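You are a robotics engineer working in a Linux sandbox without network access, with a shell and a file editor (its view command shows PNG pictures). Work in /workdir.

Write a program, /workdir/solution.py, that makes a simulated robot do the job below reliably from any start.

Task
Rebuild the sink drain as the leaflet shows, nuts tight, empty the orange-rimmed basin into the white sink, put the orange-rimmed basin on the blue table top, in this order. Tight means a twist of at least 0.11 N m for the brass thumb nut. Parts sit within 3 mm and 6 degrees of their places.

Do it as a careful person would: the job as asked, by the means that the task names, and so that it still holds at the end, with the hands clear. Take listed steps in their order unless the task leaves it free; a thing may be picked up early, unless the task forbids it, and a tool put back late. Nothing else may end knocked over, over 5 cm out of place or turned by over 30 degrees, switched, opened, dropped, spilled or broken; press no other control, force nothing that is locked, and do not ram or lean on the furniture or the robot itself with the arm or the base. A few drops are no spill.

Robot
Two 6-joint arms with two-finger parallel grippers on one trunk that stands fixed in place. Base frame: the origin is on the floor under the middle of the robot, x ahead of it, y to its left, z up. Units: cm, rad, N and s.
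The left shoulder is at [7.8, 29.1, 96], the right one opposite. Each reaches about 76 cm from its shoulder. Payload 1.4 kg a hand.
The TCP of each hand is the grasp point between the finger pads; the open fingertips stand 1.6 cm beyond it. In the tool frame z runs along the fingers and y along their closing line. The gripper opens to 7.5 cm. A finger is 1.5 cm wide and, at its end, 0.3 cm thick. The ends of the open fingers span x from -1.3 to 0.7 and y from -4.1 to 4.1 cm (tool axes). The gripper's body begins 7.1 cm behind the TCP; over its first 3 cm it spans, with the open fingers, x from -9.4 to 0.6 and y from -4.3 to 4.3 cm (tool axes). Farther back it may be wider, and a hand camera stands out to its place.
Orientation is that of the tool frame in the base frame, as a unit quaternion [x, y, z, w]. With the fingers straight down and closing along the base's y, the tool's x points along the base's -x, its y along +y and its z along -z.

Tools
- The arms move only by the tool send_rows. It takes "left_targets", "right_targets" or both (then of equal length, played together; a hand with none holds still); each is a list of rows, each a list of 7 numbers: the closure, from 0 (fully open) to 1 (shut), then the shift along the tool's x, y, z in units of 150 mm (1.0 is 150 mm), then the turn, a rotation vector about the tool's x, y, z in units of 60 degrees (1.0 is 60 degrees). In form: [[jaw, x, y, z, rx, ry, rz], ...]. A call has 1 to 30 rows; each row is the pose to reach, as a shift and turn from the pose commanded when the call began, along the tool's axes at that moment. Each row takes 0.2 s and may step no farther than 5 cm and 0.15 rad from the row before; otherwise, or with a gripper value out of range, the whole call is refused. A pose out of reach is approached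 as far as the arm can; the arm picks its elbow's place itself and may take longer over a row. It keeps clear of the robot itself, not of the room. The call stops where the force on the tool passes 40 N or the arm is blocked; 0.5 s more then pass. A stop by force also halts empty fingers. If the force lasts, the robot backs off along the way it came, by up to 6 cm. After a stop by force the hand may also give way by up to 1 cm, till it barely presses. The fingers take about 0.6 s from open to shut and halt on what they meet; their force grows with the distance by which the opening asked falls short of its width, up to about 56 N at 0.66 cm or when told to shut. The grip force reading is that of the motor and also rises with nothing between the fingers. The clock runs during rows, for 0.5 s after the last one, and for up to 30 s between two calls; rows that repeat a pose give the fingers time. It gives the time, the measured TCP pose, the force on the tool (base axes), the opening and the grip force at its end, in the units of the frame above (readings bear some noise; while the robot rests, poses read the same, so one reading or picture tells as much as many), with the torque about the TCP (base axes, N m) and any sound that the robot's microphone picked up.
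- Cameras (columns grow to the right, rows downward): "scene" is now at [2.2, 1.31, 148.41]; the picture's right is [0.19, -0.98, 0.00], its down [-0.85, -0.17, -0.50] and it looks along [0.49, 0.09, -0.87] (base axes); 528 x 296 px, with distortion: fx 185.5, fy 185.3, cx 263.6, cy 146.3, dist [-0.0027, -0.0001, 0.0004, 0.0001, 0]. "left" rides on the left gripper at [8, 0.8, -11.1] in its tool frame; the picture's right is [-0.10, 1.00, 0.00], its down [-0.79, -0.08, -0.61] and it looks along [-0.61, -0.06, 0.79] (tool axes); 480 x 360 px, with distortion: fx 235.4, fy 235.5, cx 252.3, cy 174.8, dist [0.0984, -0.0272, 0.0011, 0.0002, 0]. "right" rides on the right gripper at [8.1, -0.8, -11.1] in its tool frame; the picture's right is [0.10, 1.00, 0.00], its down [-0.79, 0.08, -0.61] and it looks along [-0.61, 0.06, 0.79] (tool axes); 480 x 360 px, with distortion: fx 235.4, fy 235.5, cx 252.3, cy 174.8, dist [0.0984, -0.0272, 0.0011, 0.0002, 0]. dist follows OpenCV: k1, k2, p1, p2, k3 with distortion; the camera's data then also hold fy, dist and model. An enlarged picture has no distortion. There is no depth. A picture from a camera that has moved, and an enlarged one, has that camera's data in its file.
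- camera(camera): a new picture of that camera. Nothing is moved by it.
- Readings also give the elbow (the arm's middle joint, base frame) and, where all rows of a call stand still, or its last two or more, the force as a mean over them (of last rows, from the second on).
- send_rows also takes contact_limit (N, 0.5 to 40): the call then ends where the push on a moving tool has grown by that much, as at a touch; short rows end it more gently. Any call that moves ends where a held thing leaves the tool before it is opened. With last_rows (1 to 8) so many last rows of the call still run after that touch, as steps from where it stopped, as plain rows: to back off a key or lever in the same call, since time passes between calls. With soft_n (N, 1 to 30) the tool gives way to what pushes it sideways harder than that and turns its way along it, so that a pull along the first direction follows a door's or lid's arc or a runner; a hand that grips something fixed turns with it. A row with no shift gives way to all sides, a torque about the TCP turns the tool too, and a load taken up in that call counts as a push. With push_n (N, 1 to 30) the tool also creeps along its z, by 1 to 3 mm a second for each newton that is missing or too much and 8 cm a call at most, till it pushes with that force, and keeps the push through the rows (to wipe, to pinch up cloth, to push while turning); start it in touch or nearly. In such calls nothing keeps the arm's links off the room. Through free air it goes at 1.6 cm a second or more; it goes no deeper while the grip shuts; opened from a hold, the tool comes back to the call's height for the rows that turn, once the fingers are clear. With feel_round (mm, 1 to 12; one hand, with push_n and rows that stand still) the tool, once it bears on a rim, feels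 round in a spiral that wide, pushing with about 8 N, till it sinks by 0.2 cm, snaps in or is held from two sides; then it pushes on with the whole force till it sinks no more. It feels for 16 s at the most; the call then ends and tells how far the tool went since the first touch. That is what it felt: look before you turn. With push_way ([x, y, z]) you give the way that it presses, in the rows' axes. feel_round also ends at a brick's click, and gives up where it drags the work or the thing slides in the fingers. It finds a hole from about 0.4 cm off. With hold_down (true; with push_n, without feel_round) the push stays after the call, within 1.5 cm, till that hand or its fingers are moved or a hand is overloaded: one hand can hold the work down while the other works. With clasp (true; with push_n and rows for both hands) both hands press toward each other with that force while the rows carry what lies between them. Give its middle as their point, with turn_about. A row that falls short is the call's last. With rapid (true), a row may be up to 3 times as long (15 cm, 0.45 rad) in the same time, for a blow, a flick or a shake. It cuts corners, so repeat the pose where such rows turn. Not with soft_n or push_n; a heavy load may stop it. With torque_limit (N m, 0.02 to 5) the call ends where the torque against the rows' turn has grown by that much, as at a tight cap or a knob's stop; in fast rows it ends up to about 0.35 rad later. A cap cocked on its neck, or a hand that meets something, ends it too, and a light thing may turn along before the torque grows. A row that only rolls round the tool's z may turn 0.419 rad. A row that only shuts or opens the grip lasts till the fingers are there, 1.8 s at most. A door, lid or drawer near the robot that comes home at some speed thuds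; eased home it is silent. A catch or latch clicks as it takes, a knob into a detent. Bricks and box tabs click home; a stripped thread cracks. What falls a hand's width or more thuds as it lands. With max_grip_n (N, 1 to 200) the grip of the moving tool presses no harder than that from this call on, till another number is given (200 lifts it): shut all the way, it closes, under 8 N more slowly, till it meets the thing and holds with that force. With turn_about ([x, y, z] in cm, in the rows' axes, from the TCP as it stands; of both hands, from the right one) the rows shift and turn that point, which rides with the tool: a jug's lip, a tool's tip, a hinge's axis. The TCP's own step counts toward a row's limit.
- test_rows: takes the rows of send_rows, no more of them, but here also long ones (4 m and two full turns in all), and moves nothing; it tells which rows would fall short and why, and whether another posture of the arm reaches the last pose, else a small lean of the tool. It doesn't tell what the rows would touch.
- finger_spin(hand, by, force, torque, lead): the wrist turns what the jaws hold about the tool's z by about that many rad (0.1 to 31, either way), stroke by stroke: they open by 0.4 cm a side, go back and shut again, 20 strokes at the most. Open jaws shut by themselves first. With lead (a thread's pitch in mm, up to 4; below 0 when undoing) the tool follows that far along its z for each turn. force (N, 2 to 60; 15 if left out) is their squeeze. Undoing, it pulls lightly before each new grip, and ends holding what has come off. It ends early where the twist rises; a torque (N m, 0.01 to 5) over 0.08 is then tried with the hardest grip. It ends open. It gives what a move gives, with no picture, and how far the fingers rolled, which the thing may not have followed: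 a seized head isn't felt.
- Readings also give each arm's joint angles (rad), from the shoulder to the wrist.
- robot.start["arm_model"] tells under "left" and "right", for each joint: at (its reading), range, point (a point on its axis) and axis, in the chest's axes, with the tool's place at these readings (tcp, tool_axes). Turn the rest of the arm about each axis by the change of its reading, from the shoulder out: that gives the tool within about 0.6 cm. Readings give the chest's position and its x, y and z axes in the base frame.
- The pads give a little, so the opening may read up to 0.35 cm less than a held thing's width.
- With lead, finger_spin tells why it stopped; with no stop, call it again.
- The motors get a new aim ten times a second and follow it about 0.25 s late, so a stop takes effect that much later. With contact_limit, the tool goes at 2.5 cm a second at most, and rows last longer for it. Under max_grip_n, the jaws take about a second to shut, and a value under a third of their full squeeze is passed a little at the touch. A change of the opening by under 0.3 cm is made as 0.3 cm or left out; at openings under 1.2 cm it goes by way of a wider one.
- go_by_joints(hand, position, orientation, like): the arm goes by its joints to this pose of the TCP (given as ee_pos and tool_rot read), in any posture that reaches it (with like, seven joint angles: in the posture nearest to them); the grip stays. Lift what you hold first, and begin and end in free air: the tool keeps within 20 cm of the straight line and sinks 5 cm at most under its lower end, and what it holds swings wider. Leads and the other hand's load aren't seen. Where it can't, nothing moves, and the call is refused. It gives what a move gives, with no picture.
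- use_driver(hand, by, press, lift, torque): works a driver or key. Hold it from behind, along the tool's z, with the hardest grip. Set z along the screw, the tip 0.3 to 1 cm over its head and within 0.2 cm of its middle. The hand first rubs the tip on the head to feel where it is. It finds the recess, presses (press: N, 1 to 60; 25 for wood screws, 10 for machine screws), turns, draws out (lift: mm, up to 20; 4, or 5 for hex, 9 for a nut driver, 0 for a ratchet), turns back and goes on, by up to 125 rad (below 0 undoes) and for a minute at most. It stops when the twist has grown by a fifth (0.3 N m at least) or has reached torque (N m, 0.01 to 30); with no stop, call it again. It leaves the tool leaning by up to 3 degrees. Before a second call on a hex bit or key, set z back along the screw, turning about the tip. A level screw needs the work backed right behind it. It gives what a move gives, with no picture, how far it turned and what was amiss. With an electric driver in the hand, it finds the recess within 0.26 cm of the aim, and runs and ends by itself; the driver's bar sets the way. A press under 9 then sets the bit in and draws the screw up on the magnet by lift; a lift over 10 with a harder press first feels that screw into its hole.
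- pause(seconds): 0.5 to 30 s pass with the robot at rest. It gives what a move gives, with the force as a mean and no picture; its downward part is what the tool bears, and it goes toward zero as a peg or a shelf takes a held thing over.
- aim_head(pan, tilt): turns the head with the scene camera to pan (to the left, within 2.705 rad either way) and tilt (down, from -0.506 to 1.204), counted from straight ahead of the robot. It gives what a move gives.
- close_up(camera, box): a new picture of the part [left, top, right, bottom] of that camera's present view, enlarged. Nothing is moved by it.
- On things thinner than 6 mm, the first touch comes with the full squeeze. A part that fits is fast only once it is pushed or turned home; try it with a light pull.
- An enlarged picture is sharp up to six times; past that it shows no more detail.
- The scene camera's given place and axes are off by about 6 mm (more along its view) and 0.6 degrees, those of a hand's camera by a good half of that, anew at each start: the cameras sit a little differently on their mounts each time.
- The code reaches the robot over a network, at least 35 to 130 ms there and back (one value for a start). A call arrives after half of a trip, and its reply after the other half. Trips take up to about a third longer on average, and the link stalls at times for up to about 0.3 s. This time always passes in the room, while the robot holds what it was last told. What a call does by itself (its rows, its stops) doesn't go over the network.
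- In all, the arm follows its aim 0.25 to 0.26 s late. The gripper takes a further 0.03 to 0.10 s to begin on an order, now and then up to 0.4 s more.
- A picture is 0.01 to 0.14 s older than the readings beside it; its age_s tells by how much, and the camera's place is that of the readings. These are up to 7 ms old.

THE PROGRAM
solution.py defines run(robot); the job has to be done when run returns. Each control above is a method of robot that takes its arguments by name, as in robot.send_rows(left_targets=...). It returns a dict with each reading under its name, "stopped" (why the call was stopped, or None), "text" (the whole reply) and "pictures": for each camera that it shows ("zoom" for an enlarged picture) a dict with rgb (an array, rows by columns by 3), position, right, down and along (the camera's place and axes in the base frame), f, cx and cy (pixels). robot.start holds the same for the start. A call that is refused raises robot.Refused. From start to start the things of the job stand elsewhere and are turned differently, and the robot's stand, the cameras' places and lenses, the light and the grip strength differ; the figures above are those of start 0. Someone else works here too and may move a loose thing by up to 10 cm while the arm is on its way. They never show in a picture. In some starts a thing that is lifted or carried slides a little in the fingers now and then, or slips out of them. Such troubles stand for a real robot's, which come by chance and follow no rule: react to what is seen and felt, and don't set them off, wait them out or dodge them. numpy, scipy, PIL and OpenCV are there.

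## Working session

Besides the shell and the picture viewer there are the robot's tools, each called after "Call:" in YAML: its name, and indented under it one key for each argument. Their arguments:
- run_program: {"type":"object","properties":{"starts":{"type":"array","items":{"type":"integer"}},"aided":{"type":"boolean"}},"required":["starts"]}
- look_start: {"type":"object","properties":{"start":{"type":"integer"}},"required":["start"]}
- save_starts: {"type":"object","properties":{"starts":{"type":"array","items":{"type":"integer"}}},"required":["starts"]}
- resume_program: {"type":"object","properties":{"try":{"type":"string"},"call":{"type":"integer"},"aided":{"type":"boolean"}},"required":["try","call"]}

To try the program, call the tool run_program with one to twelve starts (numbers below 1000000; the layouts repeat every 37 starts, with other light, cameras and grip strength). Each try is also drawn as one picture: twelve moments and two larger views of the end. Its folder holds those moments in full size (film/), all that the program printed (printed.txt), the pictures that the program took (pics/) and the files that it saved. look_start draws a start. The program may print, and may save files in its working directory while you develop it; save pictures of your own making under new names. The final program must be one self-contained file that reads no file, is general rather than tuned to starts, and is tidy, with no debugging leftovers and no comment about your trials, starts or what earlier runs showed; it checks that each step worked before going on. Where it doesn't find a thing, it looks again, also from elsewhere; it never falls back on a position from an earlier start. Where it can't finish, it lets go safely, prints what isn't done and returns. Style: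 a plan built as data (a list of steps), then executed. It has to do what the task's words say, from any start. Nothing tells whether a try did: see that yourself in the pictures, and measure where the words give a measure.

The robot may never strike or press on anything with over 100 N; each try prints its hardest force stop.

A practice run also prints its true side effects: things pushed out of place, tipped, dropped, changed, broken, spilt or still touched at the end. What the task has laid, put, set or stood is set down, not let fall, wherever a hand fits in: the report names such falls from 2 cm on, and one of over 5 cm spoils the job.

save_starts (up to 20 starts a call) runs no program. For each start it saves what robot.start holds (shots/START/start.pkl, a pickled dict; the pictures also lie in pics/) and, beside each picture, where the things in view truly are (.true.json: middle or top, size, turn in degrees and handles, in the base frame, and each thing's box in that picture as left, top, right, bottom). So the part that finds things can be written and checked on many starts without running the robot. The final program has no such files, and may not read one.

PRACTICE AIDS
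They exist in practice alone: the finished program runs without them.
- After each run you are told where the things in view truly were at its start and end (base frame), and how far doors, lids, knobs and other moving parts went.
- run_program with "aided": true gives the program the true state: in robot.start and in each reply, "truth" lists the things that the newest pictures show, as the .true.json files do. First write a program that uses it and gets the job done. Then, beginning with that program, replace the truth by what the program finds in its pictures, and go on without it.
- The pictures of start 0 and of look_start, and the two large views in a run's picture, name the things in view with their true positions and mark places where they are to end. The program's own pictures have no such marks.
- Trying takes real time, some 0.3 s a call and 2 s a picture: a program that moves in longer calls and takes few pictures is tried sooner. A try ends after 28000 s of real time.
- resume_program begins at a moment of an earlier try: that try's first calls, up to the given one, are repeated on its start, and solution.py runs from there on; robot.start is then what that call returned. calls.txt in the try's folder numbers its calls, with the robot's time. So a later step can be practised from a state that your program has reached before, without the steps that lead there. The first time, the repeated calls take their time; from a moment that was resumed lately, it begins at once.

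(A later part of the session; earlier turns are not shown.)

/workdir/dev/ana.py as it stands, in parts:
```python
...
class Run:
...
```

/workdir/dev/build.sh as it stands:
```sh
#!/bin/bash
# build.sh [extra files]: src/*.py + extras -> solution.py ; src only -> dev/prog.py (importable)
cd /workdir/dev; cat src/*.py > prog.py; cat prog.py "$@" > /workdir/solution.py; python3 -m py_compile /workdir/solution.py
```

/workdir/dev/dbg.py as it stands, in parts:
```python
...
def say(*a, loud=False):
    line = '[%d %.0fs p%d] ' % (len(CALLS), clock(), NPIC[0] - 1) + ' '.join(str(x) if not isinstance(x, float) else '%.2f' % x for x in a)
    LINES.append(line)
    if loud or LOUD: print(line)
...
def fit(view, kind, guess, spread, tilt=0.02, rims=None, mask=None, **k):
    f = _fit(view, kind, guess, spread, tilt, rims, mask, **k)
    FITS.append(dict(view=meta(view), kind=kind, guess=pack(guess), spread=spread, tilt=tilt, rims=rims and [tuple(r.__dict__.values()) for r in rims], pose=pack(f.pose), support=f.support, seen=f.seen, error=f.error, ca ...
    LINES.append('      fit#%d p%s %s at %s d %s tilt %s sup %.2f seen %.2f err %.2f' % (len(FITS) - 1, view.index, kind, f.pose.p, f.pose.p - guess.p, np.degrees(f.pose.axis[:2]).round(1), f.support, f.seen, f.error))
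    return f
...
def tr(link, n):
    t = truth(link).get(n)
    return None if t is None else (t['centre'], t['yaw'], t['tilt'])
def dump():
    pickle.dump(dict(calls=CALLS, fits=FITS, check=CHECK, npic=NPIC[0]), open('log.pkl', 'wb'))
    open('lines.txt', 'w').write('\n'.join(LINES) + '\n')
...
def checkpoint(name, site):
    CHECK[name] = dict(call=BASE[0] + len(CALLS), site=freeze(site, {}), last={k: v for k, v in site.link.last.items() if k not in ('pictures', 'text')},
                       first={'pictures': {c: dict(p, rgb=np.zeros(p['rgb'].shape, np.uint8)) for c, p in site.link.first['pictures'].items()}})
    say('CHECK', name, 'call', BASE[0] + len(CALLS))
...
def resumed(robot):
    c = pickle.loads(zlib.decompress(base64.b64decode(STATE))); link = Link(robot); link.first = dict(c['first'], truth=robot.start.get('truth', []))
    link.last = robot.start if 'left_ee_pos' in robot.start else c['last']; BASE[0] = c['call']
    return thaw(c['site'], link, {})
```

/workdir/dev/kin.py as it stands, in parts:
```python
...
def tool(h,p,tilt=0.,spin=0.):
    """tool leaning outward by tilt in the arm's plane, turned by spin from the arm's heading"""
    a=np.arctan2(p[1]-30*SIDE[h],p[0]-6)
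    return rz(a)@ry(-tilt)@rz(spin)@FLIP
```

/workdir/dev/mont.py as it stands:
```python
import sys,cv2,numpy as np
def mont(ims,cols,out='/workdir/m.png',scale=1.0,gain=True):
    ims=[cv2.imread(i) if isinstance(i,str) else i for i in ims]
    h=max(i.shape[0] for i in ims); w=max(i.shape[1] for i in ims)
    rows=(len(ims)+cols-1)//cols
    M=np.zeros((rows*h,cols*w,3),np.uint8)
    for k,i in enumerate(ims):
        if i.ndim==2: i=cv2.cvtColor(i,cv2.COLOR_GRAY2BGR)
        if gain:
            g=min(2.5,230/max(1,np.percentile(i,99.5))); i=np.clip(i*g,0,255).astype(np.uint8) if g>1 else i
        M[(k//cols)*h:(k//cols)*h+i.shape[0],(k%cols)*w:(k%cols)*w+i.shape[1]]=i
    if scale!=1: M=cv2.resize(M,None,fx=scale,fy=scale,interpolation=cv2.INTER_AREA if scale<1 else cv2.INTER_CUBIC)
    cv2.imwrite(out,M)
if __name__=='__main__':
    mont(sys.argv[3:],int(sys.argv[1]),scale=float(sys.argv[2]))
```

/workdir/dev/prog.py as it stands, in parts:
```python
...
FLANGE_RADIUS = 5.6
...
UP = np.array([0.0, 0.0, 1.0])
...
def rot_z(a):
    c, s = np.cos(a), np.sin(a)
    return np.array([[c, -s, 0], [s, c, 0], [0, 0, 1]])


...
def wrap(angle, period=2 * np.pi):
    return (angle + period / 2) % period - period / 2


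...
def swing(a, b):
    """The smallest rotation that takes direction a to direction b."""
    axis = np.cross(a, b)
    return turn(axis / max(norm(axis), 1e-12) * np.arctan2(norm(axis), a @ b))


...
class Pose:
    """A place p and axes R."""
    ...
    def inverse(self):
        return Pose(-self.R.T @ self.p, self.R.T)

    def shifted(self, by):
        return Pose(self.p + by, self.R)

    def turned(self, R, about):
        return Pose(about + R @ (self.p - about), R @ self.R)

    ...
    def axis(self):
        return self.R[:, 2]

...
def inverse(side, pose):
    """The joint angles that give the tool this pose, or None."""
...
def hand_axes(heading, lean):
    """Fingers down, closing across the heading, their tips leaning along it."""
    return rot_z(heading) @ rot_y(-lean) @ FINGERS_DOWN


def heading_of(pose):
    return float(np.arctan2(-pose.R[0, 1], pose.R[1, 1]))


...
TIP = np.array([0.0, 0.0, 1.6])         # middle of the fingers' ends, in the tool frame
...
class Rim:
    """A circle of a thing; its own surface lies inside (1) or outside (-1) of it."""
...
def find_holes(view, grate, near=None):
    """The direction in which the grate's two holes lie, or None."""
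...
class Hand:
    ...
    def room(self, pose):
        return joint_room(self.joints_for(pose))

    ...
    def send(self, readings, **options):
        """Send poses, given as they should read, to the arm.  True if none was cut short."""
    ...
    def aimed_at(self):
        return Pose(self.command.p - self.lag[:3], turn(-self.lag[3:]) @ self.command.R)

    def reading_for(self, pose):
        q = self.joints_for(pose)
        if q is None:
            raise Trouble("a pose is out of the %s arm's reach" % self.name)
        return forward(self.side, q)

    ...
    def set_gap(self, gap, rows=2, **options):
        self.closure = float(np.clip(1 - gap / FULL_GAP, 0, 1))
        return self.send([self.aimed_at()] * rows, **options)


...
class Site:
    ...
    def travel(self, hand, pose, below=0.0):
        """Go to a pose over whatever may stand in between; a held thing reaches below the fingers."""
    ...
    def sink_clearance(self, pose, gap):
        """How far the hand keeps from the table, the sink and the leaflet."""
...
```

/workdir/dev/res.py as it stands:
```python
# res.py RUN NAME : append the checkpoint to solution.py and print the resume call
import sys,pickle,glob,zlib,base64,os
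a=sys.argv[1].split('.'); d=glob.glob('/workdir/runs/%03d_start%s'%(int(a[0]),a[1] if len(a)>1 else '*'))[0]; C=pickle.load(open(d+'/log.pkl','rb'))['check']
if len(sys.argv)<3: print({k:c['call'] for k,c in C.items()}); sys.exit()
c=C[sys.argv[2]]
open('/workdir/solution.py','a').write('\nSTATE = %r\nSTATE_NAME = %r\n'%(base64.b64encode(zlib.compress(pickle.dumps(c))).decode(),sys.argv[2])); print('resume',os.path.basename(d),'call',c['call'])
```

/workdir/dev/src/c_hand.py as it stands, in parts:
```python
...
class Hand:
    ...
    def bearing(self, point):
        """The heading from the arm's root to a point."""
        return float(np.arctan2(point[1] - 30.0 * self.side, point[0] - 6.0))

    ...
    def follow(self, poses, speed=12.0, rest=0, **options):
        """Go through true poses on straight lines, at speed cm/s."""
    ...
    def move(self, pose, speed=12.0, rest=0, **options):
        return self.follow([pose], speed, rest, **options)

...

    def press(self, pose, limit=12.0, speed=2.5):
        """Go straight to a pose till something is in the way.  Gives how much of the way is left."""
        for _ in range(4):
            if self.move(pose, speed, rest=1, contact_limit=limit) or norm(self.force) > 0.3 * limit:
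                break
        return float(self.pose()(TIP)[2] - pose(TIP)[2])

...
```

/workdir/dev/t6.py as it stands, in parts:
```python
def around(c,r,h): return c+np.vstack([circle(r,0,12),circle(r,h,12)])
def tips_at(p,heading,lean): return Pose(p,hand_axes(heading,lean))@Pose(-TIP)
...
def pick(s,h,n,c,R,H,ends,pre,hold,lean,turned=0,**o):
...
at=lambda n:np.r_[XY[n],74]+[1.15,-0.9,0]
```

```bash
cd /workdir/dev; python3 - <<'E'
import re
p='src/c_hand.py'; s=open(p).read()
s=s.replace('''    def press(self, pose''','''    def creep(self, pose, point=TIP, gain=(0.6, 0.6, 0.6)):
        """A short step to a pose; what a point of the hand then falls short goes into the next command."""
        self.move(pose, 2.5)
        miss = pose(point) - self.pose()(point)
        self.lag[:3] += np.clip(miss, -0.6, 0.6) * gain
        return miss

    def press(self, pose''')
open(p,'w').write(s)
E
cat > t9.py <<'E'
def st2(h,n,tag,pt=None):
    say(tag,'gap',h.gap,'grip',h.grip_force,'F',h.force,'T',np.array(h.link.last[h.name+'_wrist_torque']),'pt',h.pose()(TIP if pt is None else pt),'truth',tr(h.link,n))
OUTER=[Rim(FLANGE_RADIUS,0.0)]
def nut_on(s,h,held,way,lean,turned):
    d=s.drain; off=way*3.9*rot_z(np.radians(88.8))[:,0]
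    Rt=hand_axes(h.bearing(d)+turned,lean); side=rot_z(h.bearing(d))[:,1]
    def pose(z,slant=0):
        R_=swing(Rt@held.axis,UP)@Rt
        return Pose(d+off+UP*z+slant*side-R_@held.p,R_)
    h.lag[:]=0
    s.travel(h,pose(1.05+3,1.0),1.4)
    for up,slant,look in ((2.3,.75,0),(1.7,.55,1),(1.2,.35,0),(.8,.18,1),(.5,.05,0),(.25,0,1)):
        m=h.creep(pose(1.05+up,slant),held.p); say('creep',up,'miss',m,'lag',h.lag[:3],'truth',tr(h.link,'nut'))
        if look:
            v=h.look(np.vstack([around(d,6,0),around(d+off+UP*(1+up),1,1.4)]))
            f=fit(v,'nut',v.tool@held,0.15,0.04); g=fit(v,'drain',Pose(d),0.3,0.01,OUTER)
            say('drain',g.pose.p-s.drain,g.support,'part',f.pose.p-g.pose.p-off,np.degrees(f.pose.axis[:2]),f.support)
            d=g.pose.p; held=v.tool.inverse()@f.pose; say('held',held.p)
    for z in (0.95,0.65,0.35):
        m=h.creep(pose(z),held.p,(.5,.5,0)); say('down',z,'miss',m); st2(h,'nut','',held.p)
    h.look(around(d,6,0))
    return d+off,held
def run(robot):
    try:
        s=resumed(robot); h=s.left
        v=h.look(around(h.pose()(TIP)-UP*.6,2,1.4)); f=fit(v,'nut',v.tool@Pose([.12,0,2.24],v.tool.R.T),0.2,0.04); held=v.tool.inverse()@f.pose
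        s.stud,s.held=nut_on(s,h,held,1,0.36,0.5); checkpoint('on',s)
        g=h.goal
        for a in (-.3,-.6,-.9,-1.2):
            h.follow([g.turned(rot_z(b),s.stud) for b in (a+.2,a+.1,a)],8); st2(h,'nut','turn %.1f'%a,s.held.p)
        h.look(around(s.drain,6,0)); checkpoint('turned',s)
    except Exception: print(traceback.format_exc()[-600:])
    finally: dump()
E
./build.sh dbg.py t6.py t9.py; python3 res.py 16 nutheld
```

```text
resume 016_start1 call 318
```

Call:
resume_program:
  try: "016_start1"
  call: 318
  aided: true

```text
start 1: the program ran to its end; ended at 396 s after 22 calls; force stops 0; side effects: trap nut0 is still touched; picture: runs/018_start1/film.png
truly, at the start (base frame, cm): teal trap cup middle [49.6, 16.8, 76.0], turned -38.0 degrees; orange float ball middle [44.6, 33.5, 75.1], turned -16.0 degrees; black seal ring middle [40.5, 25.5, 74.4], turned 169.0 degrees; blue dip funnel middle [58.5, 22.4, 75.7], turned -53.0 degrees; yellow hair sieve middle [39.5, 48.7, 74.7], turned 149.0 degrees; cream drain grate middle [55.4, 37.0, 75.1], turned -18.0 degrees; brass thumb nut middle [36.7, 35.5, 74.7], turned -50.0 degrees; brass thumb nut middle [31.3, 21.0, 74.7], turned -17.0 degrees; orange-rimmed basin middle [52.6, -47.5, 79.8], turned -40.0 degrees; blue table top top [57.9, -5.0, 74.0], turned -90.0 degrees; grey ball rest middle [30.9, 28.0, 74.2], turned -90.0 degrees
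truly, at the end (base frame, cm): teal trap cup middle [46.9, -4.9, 61.3], turned -60.0 degrees; orange float ball middle [46.8, -4.9, 60.8], turned -60.0 degrees; black seal ring middle [46.9, -4.9, 64.5], turned 137.0 degrees; yellow hair sieve middle [47.1, -5.1, 65.5], turned 85.0 degrees; cream drain grate middle [47.1, -4.8, 68.3], turned -86.0 degrees; brass thumb nut middle [46.9, -1.1, 68.0], turned -128.0 degrees; brass thumb nut middle [31.3, 21.0, 74.7], turned -17.0 degrees; orange-rimmed basin middle [52.6, -47.5, 79.8], turned -40.0 degrees; blue table top top [57.9, -5.0, 74.0], turned -90.0 degrees; drain leaflet middle [79.3, 25.0, 87.3], turned -91.0 degrees
```

```bash
cd /workdir/dev; cat ../runs/018_start1/lines.txt | grep -v "fit#"; python3 ana.py 18 "3:9" 3 1.0
```

```text
[5 384s p3] creep 2.30 miss [-0.19 -0.09 -0.52] lag [-0.12 -0.05 -0.31] truth ([47.7, -0.5, 71.5], -70.0, 1)
[6 385s p3] creep 1.70 miss [-0.05 -0.06 -0.08] lag [-0.15 -0.09 -0.36] truth ([47.4, -0.7, 70.4], -70.0, 1)
[7 385s p4] drain [-0.18  0.05 -0.06] 0.50 part [0.6  0.41 2.91] [ 0.64 -0.3 ] 0.94
[7 385s p4] held [-0.03 -0.    2.2 ]
[8 386s p4] creep 1.20 miss [-0.11  0.05 -0.09] lag [-0.21 -0.05 -0.41] truth ([47.2, -0.8, 69.9], -70.0, 0)
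[9 387s p4] creep 0.80 miss [ 0.    0.03 -0.16] lag [-0.21 -0.03 -0.51] truth ([47.0, -0.9, 69.6], -70.0, 0)
[10 387s p5] drain [-0.19  0.06 -0.06] 0.47 part [0.12 0.14 2.05] [ 0.09 -0.22] 0.94
[10 387s p5] held [-0.02  0.    2.18]
[11 388s p5] creep 0.50 miss [ 0.08 -0.1   0.17] lag [-0.16 -0.1  -0.4 ] truth ([46.8, -0.9, 68.9], -70.0, 0)
[12 388s p5] creep 0.25 miss [ 0.07 -0.17  0.07] lag [-0.12 -0.2  -0.36] truth ([46.8, -0.9, 68.8], -70.0, 1)
[13 388s p6] drain [-0.15 -0.05 -0.17] 0.45 part [-0.13  0.27  1.39] [0.8  0.27] 0.93
[13 388s p6] held [ 0.02 -0.01  2.14]
[14 389s p6] down 0.95 miss [-0.   -0.09  0.14]
[14 389s p6]  gap 1.68 grip 51.40 F [-2.4  2.6  0.6] T [0.01 0.   0.  ] pt [47.98 -2.43 67.64] truth ([46.9, -1.1, 68.2], -71.0, 0)
[15 390s p6] down 0.65 miss [ 0.06 -0.03  0.07]
[15 390s p6]  gap 1.68 grip 50.80 F [-2.1  2.2  0.1] T [-0.15 -0.03 -0.02] pt [47.92 -2.49 67.41] truth ([46.9, -1.1, 68.0], -70.0, 0)
[16 391s p6] down 0.35 miss [ 0.06 -0.09 -0.21]
[16 391s p6]  gap 1.68 grip 51.00 F [-3.9  3.7  2.5] T [-0.32 -0.07  0.  ] pt [47.92 -2.43 67.39] truth ([46.9, -1.1, 68.0], -70.0, 0)
[17 391s p7] CHECK on call 335
[18 392s p7] turn -0.3 gap 1.65 grip 51.50 F [-1.1  2.3  1.3] T [-0.24 -0.02  0.02] pt [47.93 -2.47 67.4 ] truth ([46.9, -1.1, 68.0], -85.0, 0)
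[19 393s p7] turn -0.6 gap 1.65 grip 51.20 F [-5.   4.2  2.5] T [-0.19 -0.01  0.05] pt [47.87 -2.48 67.35] truth ([46.9, -1.1, 68.0], -102.0, 0)
[20 394s p7] turn -0.9 gap 1.58 grip 51.60 F [-0.7  0.7  0.9] T [-0.01  0.07  0.04] pt [48.04 -2.54 67.38] truth ([46.9, -1.1, 68.0], -111.0, 0)
[21 396s p7] turn -1.2 gap 1.58 grip 51.00 F [-4.9  3.7  1.6] T [-0.02 -0.08  0.07] pt [47.91 -2.61 67.34] truth ([46.9, -1.1, 68.0], -128.0, 0)
[22 396s p8] CHECK turned call 340
```

View /workdir/m.png

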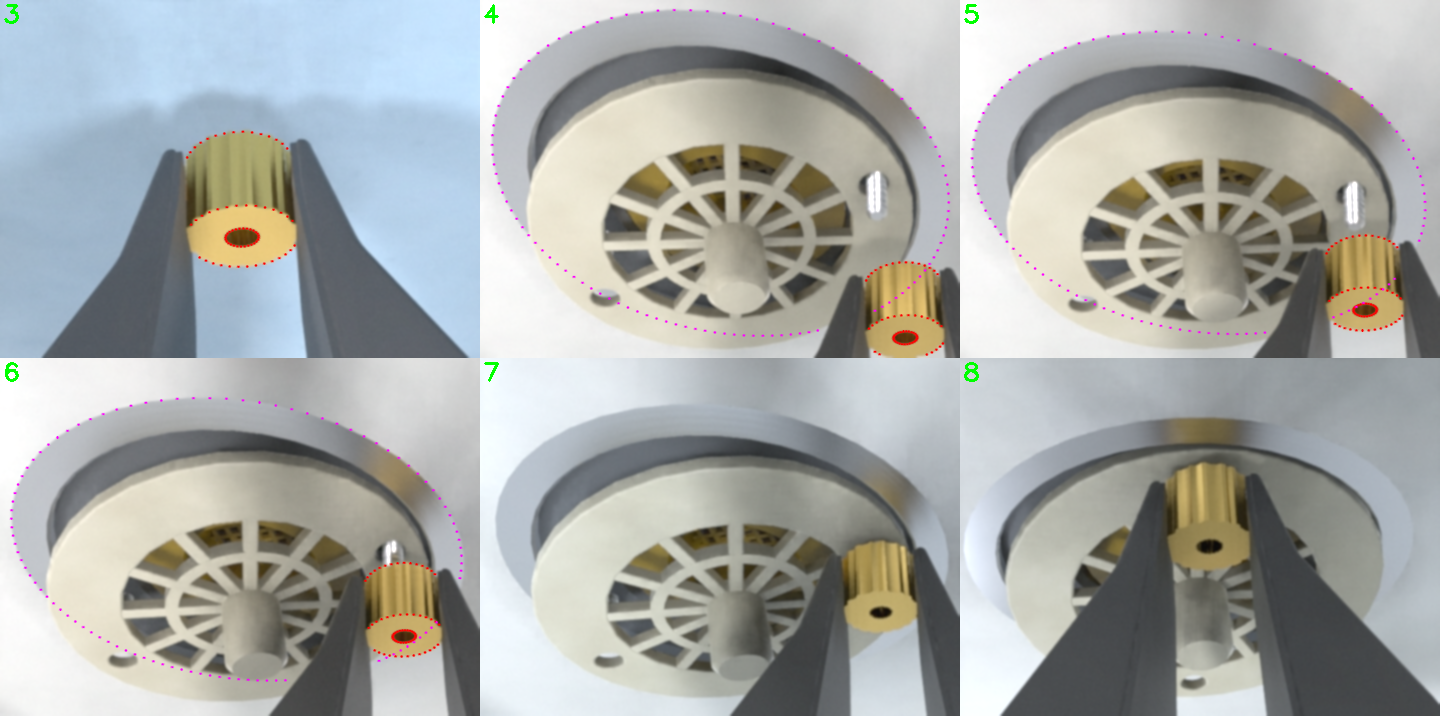

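```bash
cd /workdir/dev; cat cm.py; python3 - <<'E'
from ana import *
R=Run(18)
for c,a,r in R.calls[:17]:
    if c=='send_rows': print(len(a['left_targets']), np.round(np.array(a['left_targets'][-1][1:4])*15,2), r['left_ee_pos'], r['left_joint angles'], r['left_force'], round(r['clock'],2))
    else: print(c)
E
```

```text
from ana import *
def track(R,a,b,name='left'):
    side=SIDE[name]; cmd=None
    for k,(c,arg,r) in enumerate(R.calls):
        if name+'_ee_pos' not in r: continue
        M=Pose(r[name+'_ee_pos'],Rotation.from_quat(r[name+'_tool_rot']).as_matrix())
        rows=arg.get(name+'_targets')
        if rows and cmd is not None:
            row=rows[-1]; new=cmd@Pose(np.array(row[1:4])*15,turn(np.array(row[4:])*np.pi/3))
            if a<=k+1<=b:
                q=np.delete(r[name+'_joint angles'],2); qc=inverse(side,new)
                print(k+1,'%.1f'%r['clock'],len(rows),'step',new.p-cmd.p,'read-cmd',M.p-new.p,'dq mrad',None if qc is None else ((q-qc)*1000).round().astype(int),'q2 %.2f'%q[2],r['stopped'] and 'STOP' or '')
            cmd=new
        if r['stopped'] or cmd is None: cmd=M if cmd is not None else unpack(('P',*[R.cmd0[3][k] for k in 'pR'])) if hasattr(R,'cmd0') else M
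if __name__=='__main__':
    R=Run(sys.argv[1]); R0=Run(sys.argv[4]); hs=R0.check[sys.argv[5]]['site'][3]['left'][3]['command'][3]
    cmd0=Pose(hs['p'],hs['R']); R.calls=[('x',{},{'left_ee_pos':cmd0.p,'left_tool_rot':Rotation.from_matrix(cmd0.R).as_quat(),'stopped':None})]+R.calls
    track(R,int(sys.argv[2])+1,int(sys.argv[3])+1)
close_up
3 [-1.99 -0.02 -4.97] [36.02, 35.2, 82.38] [-0.173, 0.211, 0.0, 2.244, 0.393, 1.567, 0.0] [-0.3, -1.1, -1.3] 377.4
16 [ -4.75 -36.27   1.5 ] [47.02, 0.42, 82.87] [0.635, 0.929, 0.0, 1.07, 0.871, 1.71, 0.428] [-4.7, 3.8, -0.1] 381.2
5 [ 2.99 -0.07  9.31] [47.3, 0.13, 73.15] [0.635, 1.093, 0.0, 1.157, 0.618, 1.71, 0.429] [-0.4, -1.0, 0.3] 382.8
2 [ 0.33 -0.21  0.62] [47.16, 0.08, 72.53] [0.639, 1.1, 0.0, 1.169, 0.597, 1.71, 0.429] [-0.1, 0.9, 0.3] 383.7
2 [ 0.47 -0.25  0.8 ] [46.9, -0.1, 71.51] [0.644, 1.121, 0.0, 1.173, 0.578, 1.71, 0.436] [-0.5, 0.9, -0.7] 384.7
close_up
2 [ 0.49 -0.18  0.47] [46.64, -0.29, 70.96] [0.651, 1.122, 0.0, 1.194, 0.546, 1.716, 0.44] [0.5, 0.8, 0.2] 385.9
1 [ 0.28 -0.13  0.38] [46.42, -0.39, 70.63] [0.654, 1.124, 0.0, 1.206, 0.532, 1.716, 0.443] [-1.0, 0.2, 0.0] 386.6
close_up
1 [ 0.19 -0.09  0.37] [46.27, -0.36, 69.99] [0.656, 1.138, 0.0, 1.206, 0.524, 1.716, 0.445] [-0.6, 0.1, 0.8] 387.5
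1 [ 0.01 -0.1   0.15] [46.25, -0.33, 69.85] [0.656, 1.14, 0.0, 1.206, 0.522, 1.716, 0.445] [-0.6, 0.8, -0.1] 388.3
close_up
2 [-0.02 -0.21  0.47] [46.4, -0.53, 69.28] [0.661, 1.157, 0.0, 1.196, 0.506, 1.728, 0.447] [-2.4, 2.6, 0.6] 389.4
1 [ 0.09 -0.05  0.28] [46.34, -0.59, 69.06] [0.663, 1.164, 0.0, 1.192, 0.506, 1.73, 0.447] [-2.1, 2.2, 0.1] 390.1
1 [ 0.06 -0.02  0.29] [46.36, -0.55, 69.06] [0.663, 1.175, 0.0, 1.171, 0.531, 1.73, 0.447] [-3.9, 3.7, 2.5] 390.9
close_up
```

```bash
cd /workdir/dev; cat > t9.py <<'E'
def st2(h,n,tag,pt=None):
    say(tag,'gap',h.gap,'grip',h.grip_force,'F',h.force,'T',np.array(h.link.last[h.name+'_wrist_torque']),'pt',h.pose()(TIP if pt is None else pt),'truth',tr(h.link,n))
OUTER=[Rim(FLANGE_RADIUS,0.0)]
def put_on(s,h,n,held,off,lean,turned,zs,R,H):
    d=s.drain
    Rt=hand_axes(h.bearing(d)+turned,lean); side=rot_z(h.bearing(d))[:,1]
    def pose(z,slant=0):
        R_=swing(Rt@held.axis,UP)@Rt
        if n=='grate': x=(R_@held.R)[:,0]; R_=rot_z(wrap(np.radians(88.8)-np.arctan2(x[1],x[0]),np.pi))@R_
        return Pose(d+off+UP*z+slant*side-R_@held.p,R_)
    h.lag[:]=0
    s.travel(h,pose(1.05+3,1.0),1.4)
    for up,slant,look in ((2.3,.75,0),(1.7,.55,1),(1.2,.35,0),(.8,.18,1),(.45,0,0)):
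        m=h.creep(pose(1.05+up,slant),held.p,(.5,.5,.5)); say('creep',up,'miss',m,'lag',h.lag[:3],'truth',tr(h.link,n))
        if look:
            v=h.look(np.vstack([around(d,6,0),around(d+off+UP*(1+up),R,H)]))
            f=fit(v,n,v.tool@held,0.15,0.04); g=fit(v,'drain',Pose(d),0.3,0.01,OUTER)
            say('drain',g.pose.p-s.drain,g.support,'part',f.pose.p-g.pose.p-off,np.degrees(f.pose.axis[:2]),f.support)
            P=f.pose
            if n=='grate':
                a=np.arctan2(P.R[1,0],P.R[0,0]); b=find_holes(v,P,a); say('holes',np.degrees(a),b and np.degrees(b)); P=Pose(P.p,swing(UP,P.axis)@rot_z(b or a))
            d=g.pose.p; held=v.tool.inverse()@P; say('held',held.p)
    for z in zs:
        m=h.creep(pose(z),held.p,(.5,.5,0)); say('down',z,'miss',m); st2(h,n,'',held.p)
    h.look(around(d,6,0))
    return d+off,held
def run(robot):
    try:
        s=resumed(robot); h=s.left
        c=h.pose()(TIP)-UP*1.0
        v=h.look(around(c,5.5,2)); f=fit(v,'grate',Pose(c),0.3,0.04); held=v.tool.inverse()@Pose(f.pose.p,swing(UP,f.pose.axis)@rot_z(find_holes(v,f.pose)))
        put_on(s,h,'grate',held,np.zeros(3),.36,0,(1.1,.7,.2,-.3,-.7),4.7,2.2)
        h.set_gap(2.4); h.move(h.goal.shifted(UP*3),5,rest=1); h.look(around(s.drain,6,0)); st2(h,'grate','up'); checkpoint('grate',s)
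        h.lag[:]=0
        held=pick(s,h,'nut',at('nut'),0.9,1.4,0.6,3.0,1.2,0.36); checkpoint('nutheld',s)
        s.stud,s.held=put_on(s,h,'nut',held,3.9*rot_z(np.radians(88.8))[:,0],0.36,0.5,(1.1,.7,.3,-.1,-.5),1,1.4); checkpoint('on',s)
        g=h.goal
        for a in (-.3,-.6,-.9,-1.2):
            h.follow([g.turned(rot_z(b),s.stud) for b in (a+.2,a+.1,a)],8); st2(h,'nut','turn %.1f'%a,s.held.p)
        h.look(around(s.drain,6,0)); checkpoint('turned',s)
    except Exception: print(traceback.format_exc()[-600:])
    finally: dump()
E
./build.sh dbg.py t6.py t9.py; python3 res.py 16 grateheld
```

```text
resume 016_start1 call 278
```

Call:
resume_program:
  try: "016_start1"
  call: 278
  aided: true

```text
start 1: the program ran to its end; ended at 392 s after 59 calls; force stops 0; side effects: trap nut0 is still touched; picture: runs/019_start1/film.png
truly, at the start (base frame, cm): teal trap cup middle [49.6, 16.8, 76.0], turned -38.0 degrees; orange float ball middle [44.6, 33.5, 75.1], turned -16.0 degrees; black seal ring middle [40.5, 25.5, 74.4], turned 169.0 degrees; blue dip funnel middle [58.5, 22.4, 75.7], turned -53.0 degrees; yellow hair sieve middle [39.5, 48.7, 74.7], turned 149.0 degrees; cream drain grate middle [55.4, 37.0, 75.1], turned -18.0 degrees; brass thumb nut middle [36.7, 35.5, 74.7], turned -50.0 degrees; brass thumb nut middle [31.3, 21.0, 74.7], turned -17.0 degrees; orange-rimmed basin middle [52.6, -47.5, 79.8], turned -40.0 degrees; blue table top top [57.9, -5.0, 74.0], turned -90.0 degrees; grey ball rest middle [30.9, 28.0, 74.2], turned -90.0 degrees
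truly, at the end (base frame, cm): teal trap cup middle [46.9, -4.9, 61.3], turned -60.0 degrees; orange float ball middle [46.8, -4.9, 60.8], turned -60.0 degrees; black seal ring middle [46.9, -4.9, 64.5], turned 137.0 degrees; blue dip funnel middle [46.9, -5.1, 64.0], turned -81.0 degrees; yellow hair sieve middle [47.1, -5.1, 65.5], turned 85.0 degrees; cream drain grate middle [47.0, -5.0, 67.5], turned -90.0 degrees; brass thumb nut middle [46.9, -1.1, 68.0], turned -134.0 degrees; brass thumb nut middle [31.3, 21.0, 74.7], turned -17.0 degrees; orange-rimmed basin middle [52.6, -47.5, 79.8], turned -40.0 degrees; blue table top top [57.9, -5.0, 74.0], turned -90.0 degrees; drain leaflet middle [79.3, 25.0, 87.3], turned -91.0 degrees
```

```bash
cd /workdir/dev; cat ../runs/019_start1/lines.txt | grep -v "fit#"; python3 ana.py 19 "4:15" 4 0.8
```

```text
[5 340s p3] creep 2.30 miss [ 0.29 -0.57  0.13] lag [ 0.15 -0.28  0.07] truth ([46.6, -3.3, 70.7], -90.0, 3)
[6 341s p3] creep 1.70 miss [-0.39  0.1  -0.41] lag [-0.05 -0.23 -0.14] truth ([47.7, -4.4, 71.0], -90.0, 1)
[7 341s p4] drain [ 0.1  -0.3   0.05] 0.45 part [0.75 0.53 3.07] [ 0.21 -0.  ] 0.82
[7 341s p4] holes -91.20 -92.08
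[7 341s p4] held [ 0.15 -0.01  2.49]
[8 342s p4] creep 1.20 miss [-0.2  0.1 -0. ] lag [-0.15 -0.19 -0.14] truth ([47.4, -4.8, 70.2], -89.0, 1)
[9 343s p4] creep 0.80 miss [ 0.   -0.05  0.05] lag [-0.15 -0.21 -0.12] truth ([47.1, -4.9, 69.8], -89.0, 1)
[10 343s p5] drain [ 0.09 -0.22  0.17] 0.34 part [0.22 0.04 1.7 ] [ 0.38 -0.62] 0.88
[10 343s p5] holes -91.41 -91.39
[10 343s p5] held [ 0.15 -0.01  2.47]
[11 344s p5] creep 0.45 miss [-0.05  0.02 -0.15] lag [-0.17 -0.2  -0.19] truth ([47.1, -5.0, 69.7], -89.0, 1)
[12 344s p5] down 1.10 miss [ 0.08  0.1  -0.24]
[12 344s p5]  gap 1.39 grip 38.10 F [-2.4  2.1  0.1] T [ 0.   -0.02 -0.03] pt [48.05 -6.69 68.51] truth ([47.0, -5.1, 69.4], -89.0, 1)
[13 345s p5] down 0.70 miss [-0.04  0.07 -0.37]
[13 345s p5]  gap 1.39 grip 37.70 F [-1.6  1.4  0. ] T [ 0.02  0.04 -0.01] pt [48.18 -6.66 68.24] truth ([47.0, -5.1, 69.2], -89.0, 1)
[14 346s p5] down 0.20 miss [-0.15  0.27 -0.7 ]
[14 346s p5]  gap 1.39 grip 38.00 F [-1.8  1.8  1.4] T [-0.03  0.03 -0.01] pt [48.28 -6.86 68.07] truth ([47.2, -5.3, 69.0], -89.0, 0)
[15 347s p5] down -0.30 miss [-0.3   0.15 -1.16]
[15 347s p5]  gap 1.39 grip 37.90 F [-4.2  3.6  3. ] T [ 0.03 -0.02  0.03] pt [48.43 -6.74 68.03] truth ([47.3, -5.4, 69.0], -89.0, 1)
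[16 348s p5] down -0.70 miss [-0.17  0.29 -1.56]
[16 348s p5]  gap 1.39 grip 38.40 F [-4.6  3.8  5.7] T [ 0.   -0.05 -0.01] pt [48.31 -6.88 68.03] truth ([47.3, -5.4, 69.0], -89.0, 1)
[20 351s p7] up gap 2.38 grip 0.10 F [ 2.1 -1.5  0.2] T [ 0.04 -0.03  0.  ] pt [47.65 -6.12 69.93] truth ([47.0, -5.0, 67.5], -90.0, 0)
[20 351s p7] CHECK grate call 298
[35 368s p9] down gap 2.97 grip 0.10 F [-1.   1.  -0.2] tip [37.99 34.67 74.41] truth ([36.7, 35.5, 74.7], -50.0, 0)
[36 370s p9] gripped gap 1.68 grip 51.00 F [0.6 0.1 0.2] tip [38.   34.63 74.41] truth ([36.7, 35.5, 74.7], -50.0, 0)
[36 370s p9] held0 [0.15 0.04 2.1 ]
[38 371s p10] lifted gap 1.68 grip 50.70 F [ 0.3  0.1 -1.1] tip [37.73 34.59 76.26] truth ([36.4, 35.4, 76.5], -50.0, 0)
[38 371s p10] held [ 0.11 -0.01  2.15] tilt [0.71 0.18]
[38 371s p10] CHECK nutheld call 316
[42 379s p10] creep 2.30 miss [-0.2  -0.14 -0.43] lag [-0.1  -0.07 -0.21] truth ([47.7, -0.5, 71.3], -70.0, 0)
[43 380s p10] creep 1.70 miss [-0.19 -0.15 -0.3 ] lag [-0.2  -0.15 -0.36] truth ([47.6, -0.5, 70.6], -69.0, 0)
[44 380s p11] drain [-0.18  0.05 -0.07] 0.74 part [0.77 0.51 3.1 ] [0.19 0.26] 0.95
[44 380s p11] held [ 0.1  -0.02  2.21]
[45 381s p11] creep 1.20 miss [-0.11  0.05 -0.13] lag [-0.25 -0.12 -0.43] truth ([47.2, -0.9, 69.9], -70.0, 0)
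[46 382s p11] creep 0.80 miss [ 0.03 -0.05 -0.06] lag [-0.23 -0.15 -0.46] truth ([47.0, -0.9, 69.4], -69.0, 0)
[47 382s p12] drain [-0.2   0.04 -0.07] 0.63 part [0.14 0.21 1.91] [-0.52 -0.25] 0.93
[47 382s p12] held [ 0.09 -0.01  2.22]
[48 383s p12] creep 0.45 miss [ 0.15 -0.05  0.29] lag [-0.16 -0.17 -0.31] truth ([46.7, -1.0, 68.7], -70.0, 0)
[49 384s p12] down 1.10 miss [0.1  0.01 0.08]
[49 384s p12]  gap 1.65 grip 51.40 F [-3.6  3.5  0.9] T [ 0.03  0.01 -0.05] pt [47.83 -2.44 67.95] truth ([46.8, -1.1, 68.6], -70.0, 0)
[50 384s p12] down 0.70 miss [ 0.03  0.03 -0.19]
[50 384s p12]  gap 1.65 grip 50.50 F [0.3 0.4 0.2] T [ 0.03 -0.01  0.01] pt [47.91 -2.46 67.82] truth ([46.8, -1.1, 68.4], -70.0, 0)
[51 385s p12] down 0.30 miss [-0.07  0.04 -0.15]
[51 385s p12]  gap 1.65 grip 51.00 F [-1.1  1.2  1.2] T [-0.21 -0.04  0.  ] pt [48.   -2.47 67.38] truth ([46.9, -1.1, 68.0], -69.0, 0)
[52 386s p12] down -0.10 miss [-0.06  0.03 -0.52]
[52 386s p12]  gap 1.65 grip 51.20 F [-1.   0.9  3.6] T [-0.11  0.    0.  ] pt [47.99 -2.46 67.35] truth ([46.9, -1.1, 68.0], -69.0, 0)
[53 387s p12] down -0.50 miss [-0.06  0.04 -0.91]
[53 387s p12]  gap 1.65 grip 50.20 F [-2.4  2.5  4.7] T [-0.16  0.04 -0.01] pt [47.99 -2.47 67.34] truth ([46.9, -1.1, 68.0], -69.0, 0)
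[54 387s p13] CHECK on call 332
[55 388s p13] turn -0.3 gap 1.65 grip 51.10 F [-1.1  1.7  3.1] T [-0.2  -0.01  0.02] pt [47.98 -2.43 67.35] truth ([46.9, -1.1, 68.0], -85.0, 0)
[56 389s p13] turn -0.6 gap 1.65 grip 50.80 F [-1.8  2.1  3.3] T [ 0.   -0.07  0.01] pt [48.04 -2.42 67.31] truth ([46.9, -1.1, 68.0], -101.0, 0)
[57 390s p13] turn -0.9 gap 1.65 grip 51.30 F [ 0.6 -0.7  3.6] T [-0.03  0.06  0.05] pt [47.95 -2.6  67.35] truth ([46.9, -1.1, 68.0], -117.0, 0)
[58 392s p13] turn -1.2 gap 1.65 grip 51.00 F [ 0.9 -0.5  1.2] T [-0.01  0.06  0.04] pt [47.91 -2.62 67.33] truth ([46.9, -1.1, 68.0], -134.0, 0)
[59 392s p14] CHECK turned call 337
```

View /workdir/m.png

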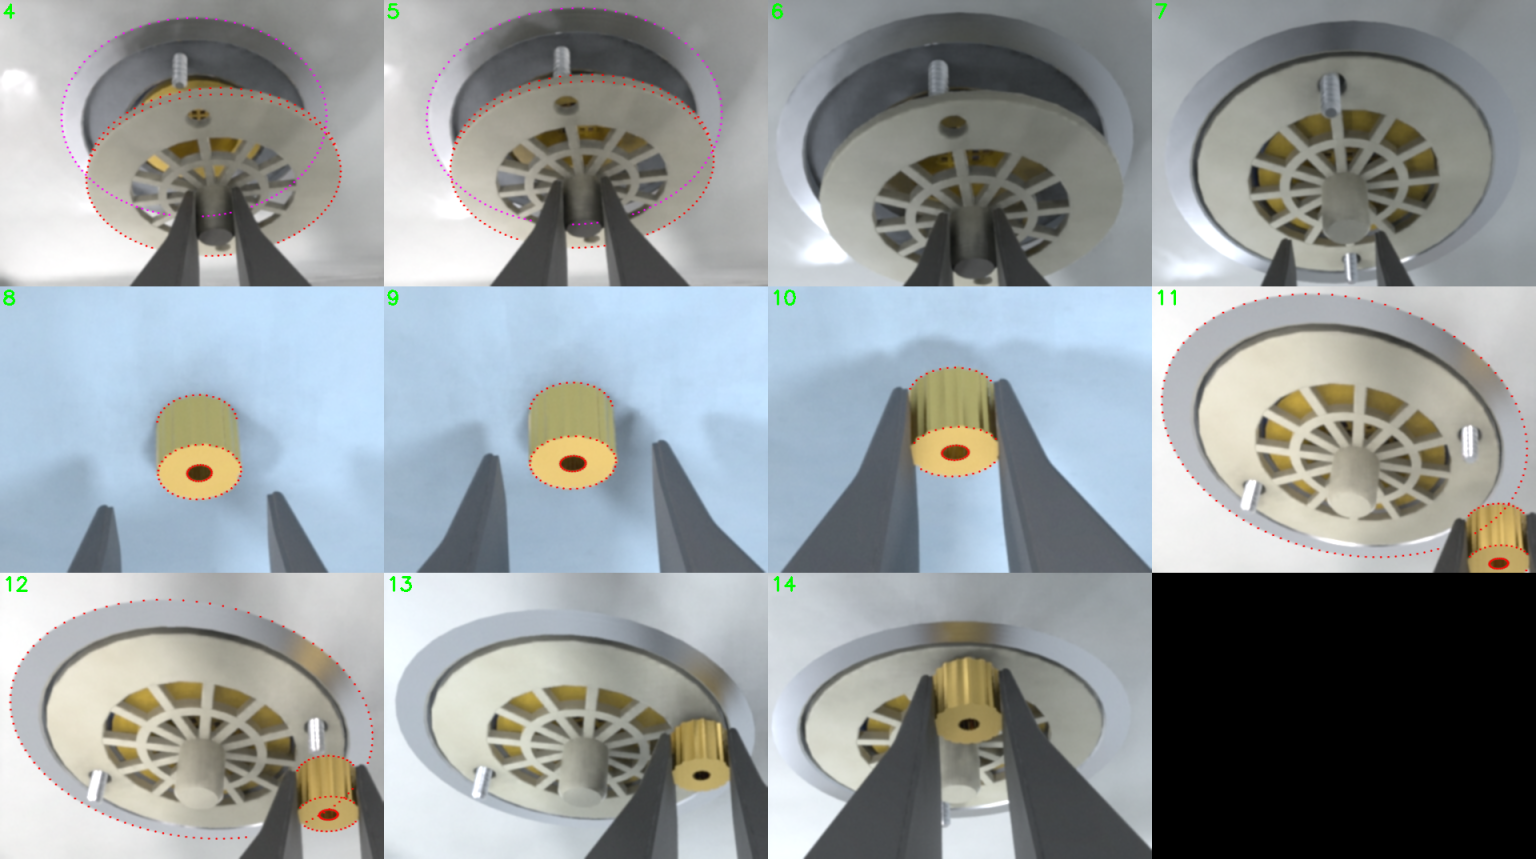

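```bash
cd /workdir/dev; cat > t10.py <<'E'
def run(robot):
    try:
        s=resumed(robot); h=s.left; b=h.bearing(s.drain); h.lag[:]=0
        def P(a,z=0.75): return tips_at(np.r_[s.stud[:2],s.drain[2]+z],b+a,0.3)
        say('room',[(round(a,1),round(h.room(P(a)),2),round(s.sink_clearance(P(a),2.7),1)) for a in np.arange(-2,2.1,.4)])
        now=-0.7; A,B=1.3,-1.3; z=0.75
        def arc(a,b_,z): return [P(x,z) for x in np.linspace(a,b_,int(abs(b_-a)/.118)+2)]
        last=None
        for k in range(16):
            h.set_gap(2.7,rows=1)
            h.follow(arc(now,A,z),12)
            st2(h,'nut','back'); y0=tr(h.link,'nut')[1]
            h.closure=1.0
            h.send([h.aimed_at()]+[h.reading_for(p) for p in arc(A,B,z)],max_grip_n=10); now=B
            y1=tr(h.link,'nut')[1]; went=(y0-y1)%360
            st2(h,'nut','stroke %d went %d'%(k,went)); z=tr(h.link,'nut')[0][2]-68+.75
            checkpoint('s%d'%k,s)
            if went<60 or went>300: break
        h.look(around(s.drain,6,0))
    except Exception: print(traceback.format_exc()[-600:])
    finally: dump()
E
./build.sh dbg.py t6.py t9.py t10.py; python3 res.py 19 turned
```

```text
resume 019_start1 call 337
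```

Call:
resume_program:
  try: "019_start1"
  call: 337
  aided: true

```text
start 1: the program ran to its end; ended at 581 s after 46 calls; force stops 0; side effects: trap nut0 is still touched; picture: runs/020_start1/film.png
truly, at the start (base frame, cm): teal trap cup middle [49.6, 16.8, 76.0], turned -38.0 degrees; orange float ball middle [44.6, 33.5, 75.1], turned -16.0 degrees; black seal ring middle [40.5, 25.5, 74.4], turned 169.0 degrees; blue dip funnel middle [58.5, 22.4, 75.7], turned -53.0 degrees; yellow hair sieve middle [39.5, 48.7, 74.7], turned 149.0 degrees; cream drain grate middle [55.4, 37.0, 75.1], turned -18.0 degrees; brass thumb nut middle [36.7, 35.5, 74.7], turned -50.0 degrees; brass thumb nut middle [31.3, 21.0, 74.7], turned -17.0 degrees; orange-rimmed basin middle [52.6, -47.5, 79.8], turned -40.0 degrees; blue table top top [57.9, -5.0, 74.0], turned -90.0 degrees; grey ball rest middle [30.9, 28.0, 74.2], turned -90.0 degrees
truly, at the end (base frame, cm): yellow hair sieve middle [47.1, -5.1, 65.5], turned 85.0 degrees; cream drain grate middle [47.0, -5.0, 67.5], turned -89.0 degrees; brass thumb nut middle [46.9, -1.1, 67.5], turned -71.0 degrees; brass thumb nut middle [31.3, 21.0, 74.7], turned -17.0 degrees; orange-rimmed basin middle [52.6, -47.5, 79.8], turned -40.0 degrees; drain leaflet middle [79.3, 25.0, 87.3], turned -91.0 degrees
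```

```bash
cd /workdir/dev; cat ../runs/020_start1/lines.txt | grep -v "fit#\|CHECK"
```

```text
[0 0s p2] room [(np.float64(-2.0), -1.0, 0.5), (np.float64(-1.6), 0.06, 0.5), (np.float64(-1.2), 0.2, 0.5), (np.float64(-0.8), 0.28, 0.5), (np.float64(-0.4), 0.32, 0.5), (np.float64(-0.0), 0.34, 0.5), (np.float64(0.4), 0.33, 0.5), (np.float64(0.8), 0.29, 0.5), (np.float64(1.2), 0.23, 0.5), (np.float64(1.6), 0.12, 0.5), (np.float64(2.0), -1.0, 0.5)]
[2 397s p2] back gap 2.67 grip 0.00 F [ 2.2 -2.3 -1. ] T [ 0.    0.02 -0.03] pt [48.1  -2.43 68.12] truth ([46.9, -1.1, 68.0], -125.0, 0)
[3 403s p2] stroke 0 went 148 gap 1.72 grip 13.40 F [-0.7 -0.3 -0.5] T [ 0.05 -0.01 -0.01] pt [48.06 -2.51 67.94] truth ([46.9, -1.1, 67.9], 87.0, 0)
[5 410s p2] back gap 2.71 grip 0.00 F [-4.   4.5  1.5] T [-0.03  0.01 -0.04] pt [48.14 -2.4  68.  ] truth ([46.9, -1.1, 67.9], 87.0, 0)
[6 416s p2] stroke 1 went 154 gap 1.65 grip 6.10 F [-0.1 -0.6 -0.6] T [0.01 0.01 0.05] pt [48.04 -2.55 67.68] truth ([46.9, -1.1, 67.9], -67.0, 0)
[8 422s p2] back gap 2.67 grip 0.00 F [-4.8  3.5  1.2] T [-0.04 -0.02  0.03] pt [48.24 -2.33 67.92] truth ([46.9, -1.1, 67.9], -67.0, 0)
[9 429s p2] stroke 2 went 142 gap 1.65 grip 10.90 F [-3.7  2.1  0.2] T [-0.01  0.    0.01] pt [47.96 -2.61 67.74] truth ([46.9, -1.1, 67.9], 151.0, 0)
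[11 435s p2] back gap 2.64 grip 0.00 F [-4.1  3.9  1.2] T [-0.05  0.01 -0.03] pt [48.19 -2.52 68.08] truth ([46.9, -1.1, 67.9], 149.0, 0)
[12 441s p2] stroke 3 went 146 gap 1.72 grip 11.70 F [-0.8  0.8 -0.9] T [0.02 0.03 0.05] pt [48.03 -2.53 67.89] truth ([46.9, -1.1, 67.8], 3.0, 0)
[14 448s p2] back gap 2.71 grip 0.10 F [-1.6  1.4  0.7] T [-0.03  0.06 -0.02] pt [48.21 -2.41 67.89] truth ([46.9, -1.1, 67.8], 3.0, 0)
[15 454s p2] stroke 4 went 151 gap 1.72 grip 11.50 F [ 4.1 -3.9  0.2] T [0.13 0.03 0.02] pt [48.09 -2.59 67.7 ] truth ([46.9, -1.1, 67.8], -148.0, 0)
[17 460s p2] back gap 2.71 grip 0.00 F [-3.8  3.3  1.2] T [ 0.02 -0.02 -0.01] pt [48.06 -2.31 67.74] truth ([46.9, -1.1, 67.8], -148.0, 0)
[18 467s p2] stroke 5 went 147 gap 1.65 grip 11.80 F [-1.8  1.7  0.7] T [ 0.   -0.09  0.04] pt [48.08 -2.49 67.74] truth ([46.9, -1.1, 67.8], 65.0, 0)
[20 473s p2] back gap 2.74 grip 0.10 F [ 4.3 -4.4 -1.5] T [0.05 0.01 0.02] pt [48.29 -2.31 67.92] truth ([46.9, -1.1, 67.8], 65.0, 0)
[21 480s p2] stroke 6 went 144 gap 1.72 grip 8.50 F [-0.6 -0.3  0.3] T [-0.02 -0.04  0.03] pt [48.03 -2.54 67.61] truth ([46.9, -1.1, 67.7], -79.0, 0)
[23 486s p2] back gap 2.71 grip 0.10 F [ 1.  -1.4  0.1] T [ 0.04  0.01 -0.05] pt [48.05 -2.26 67.75] truth ([46.9, -1.1, 67.7], -79.0, 0)
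[24 492s p2] stroke 7 went 147 gap 1.72 grip 10.80 F [-1.8  1.3  0.6] T [ 0.02 -0.01  0.01] pt [48.05 -2.6  67.78] truth ([46.9, -1.1, 67.7], 134.0, 0)
[26 499s p2] back gap 2.74 grip 0.10 F [ 0.9 -1.2 -0.3] T [-0.02 -0.01 -0.02] pt [48.27 -2.35 67.76] truth ([46.9, -1.1, 67.7], 134.0, 0)
[27 505s p2] stroke 8 went 153 gap 1.65 grip 11.20 F [ 4.7 -3.7 -0.9] T [0.1  0.01 0.04] pt [48.06 -2.62 67.78] truth ([46.9, -1.1, 67.7], -19.0, 0)
[29 512s p2] back gap 2.67 grip 0.10 F [ 4.3 -3.  -1.1] T [0.04 0.01 0.  ] pt [48.32 -2.4  67.89] truth ([46.9, -1.1, 67.7], -18.0, 0)
[30 518s p2] stroke 9 went 143 gap 1.62 grip 11.50 F [ 4.3 -3.6 -0.4] T [0.13 0.08 0.04] pt [48.03 -2.69 67.69] truth ([46.9, -1.1, 67.6], -161.0, 0)
[32 524s p2] back gap 2.74 grip 0.00 F [ 4.1 -2.6 -1.9] T [ 0.02 -0.01  0.02] pt [48.19 -2.2  67.58] truth ([46.9, -1.1, 67.6], -163.0, 0)
[33 531s p2] stroke 10 went 142 gap 1.68 grip 11.40 F [ 1.2 -0.9  0.8] T [0.01 0.   0.02] pt [48.03 -2.58 67.58] truth ([46.9, -1.1, 67.6], 55.0, 0)
[35 537s p2] back gap 2.71 grip 0.10 F [ 3.3 -3.  -1.6] T [ 0.09 -0.01 -0.03] pt [48.37 -2.22 67.8 ] truth ([46.9, -1.1, 67.6], 55.0, 0)
[36 544s p2] stroke 11 went 148 gap 1.72 grip 12.40 F [-1.   0.  -0.2] T [-0.01  0.02  0.05] pt [48.05 -2.59 67.46] truth ([46.9, -1.1, 67.6], -93.0, 0)
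[38 550s p2] back gap 2.71 grip 0.00 F [ 3.7 -2.7 -1.8] T [ 0.02  0.01 -0.01] pt [48.11 -2.35 67.65] truth ([46.9, -1.1, 67.6], -93.0, 0)
[39 556s p2] stroke 12 went 154 gap 1.65 grip 6.10 F [-1.   1.3 -0.7] T [0.06 0.01 0.  ] pt [48.02 -2.63 67.59] truth ([46.9, -1.1, 67.5], 113.0, 0)
[41 562s p2] back gap 2.64 grip 0.00 F [ 4.4 -3.2 -1.6] T [ 0.05 -0.01 -0.03] pt [48.4  -2.18 67.57] truth ([46.9, -1.1, 67.5], 113.0, 0)
[42 569s p2] stroke 13 went 139 gap 1.65 grip 8.30 F [ 1.9 -2.1  0.4] T [ 0.07  0.   -0.02] pt [48.01 -2.65 67.4 ] truth ([46.9, -1.1, 67.5], -26.0, 0)
[44 575s p2] back gap 2.74 grip 0.10 F [ 3.2 -3.2 -1.7] T [ 0.03  0.   -0.03] pt [48.42 -2.21 67.71] truth ([46.9, -1.1, 67.5], -27.0, 0)
[45 581s p2] stroke 14 went 44 gap 1.65 grip 6.90 F [ 3.  -1.9  1.9] T [ 0.01 -0.01  0.01] pt [48.02 -2.66 67.52] truth ([46.9, -1.1, 67.5], -71.0, 0)
```

```bash
cd /workdir/dev; cat > t10.py <<'E'
def run(robot):
    try:
        s=resumed(robot); h=s.left; b=h.bearing(s.drain); h.lag[:]=0
        def P(a,z=0.2): return tips_at(np.r_[s.stud[:2],s.drain[2]+z],b+a,0.3)
        def arc(a,b_,d=.118): return [P(x) for x in np.linspace(a,b_,int(abs(b_-a)/d)+2)]
        now=-1.3
        for N in (10,15,20,28,38,56):
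            h.set_gap(2.7,rows=1)
            h.follow(arc(now,0.5)+arc(.5,.3),12); st2(h,'nut','back')
            h.closure=1.0; h.send([h.aimed_at()]*2,max_grip_n=N); st2(h,'nut','shut %d'%N); now=.3
            for k in range(5):
                h.follow(arc(now,now-.1,.05)[1:],12); now-=.1
                st2(h,'nut','N %d a %.1f head %.1f'%(N,now,np.degrees(heading_of(h.pose())-b-now)))
            checkpoint('N%d'%N,s)
        h.look(around(s.drain,6,0))
    except Exception: print(traceback.format_exc()[-600:])
    finally: dump()
E
./build.sh dbg.py t6.py t9.py t10.py; python3 res.py 20 s14
```

```text
resume 020_start1 call 382
```

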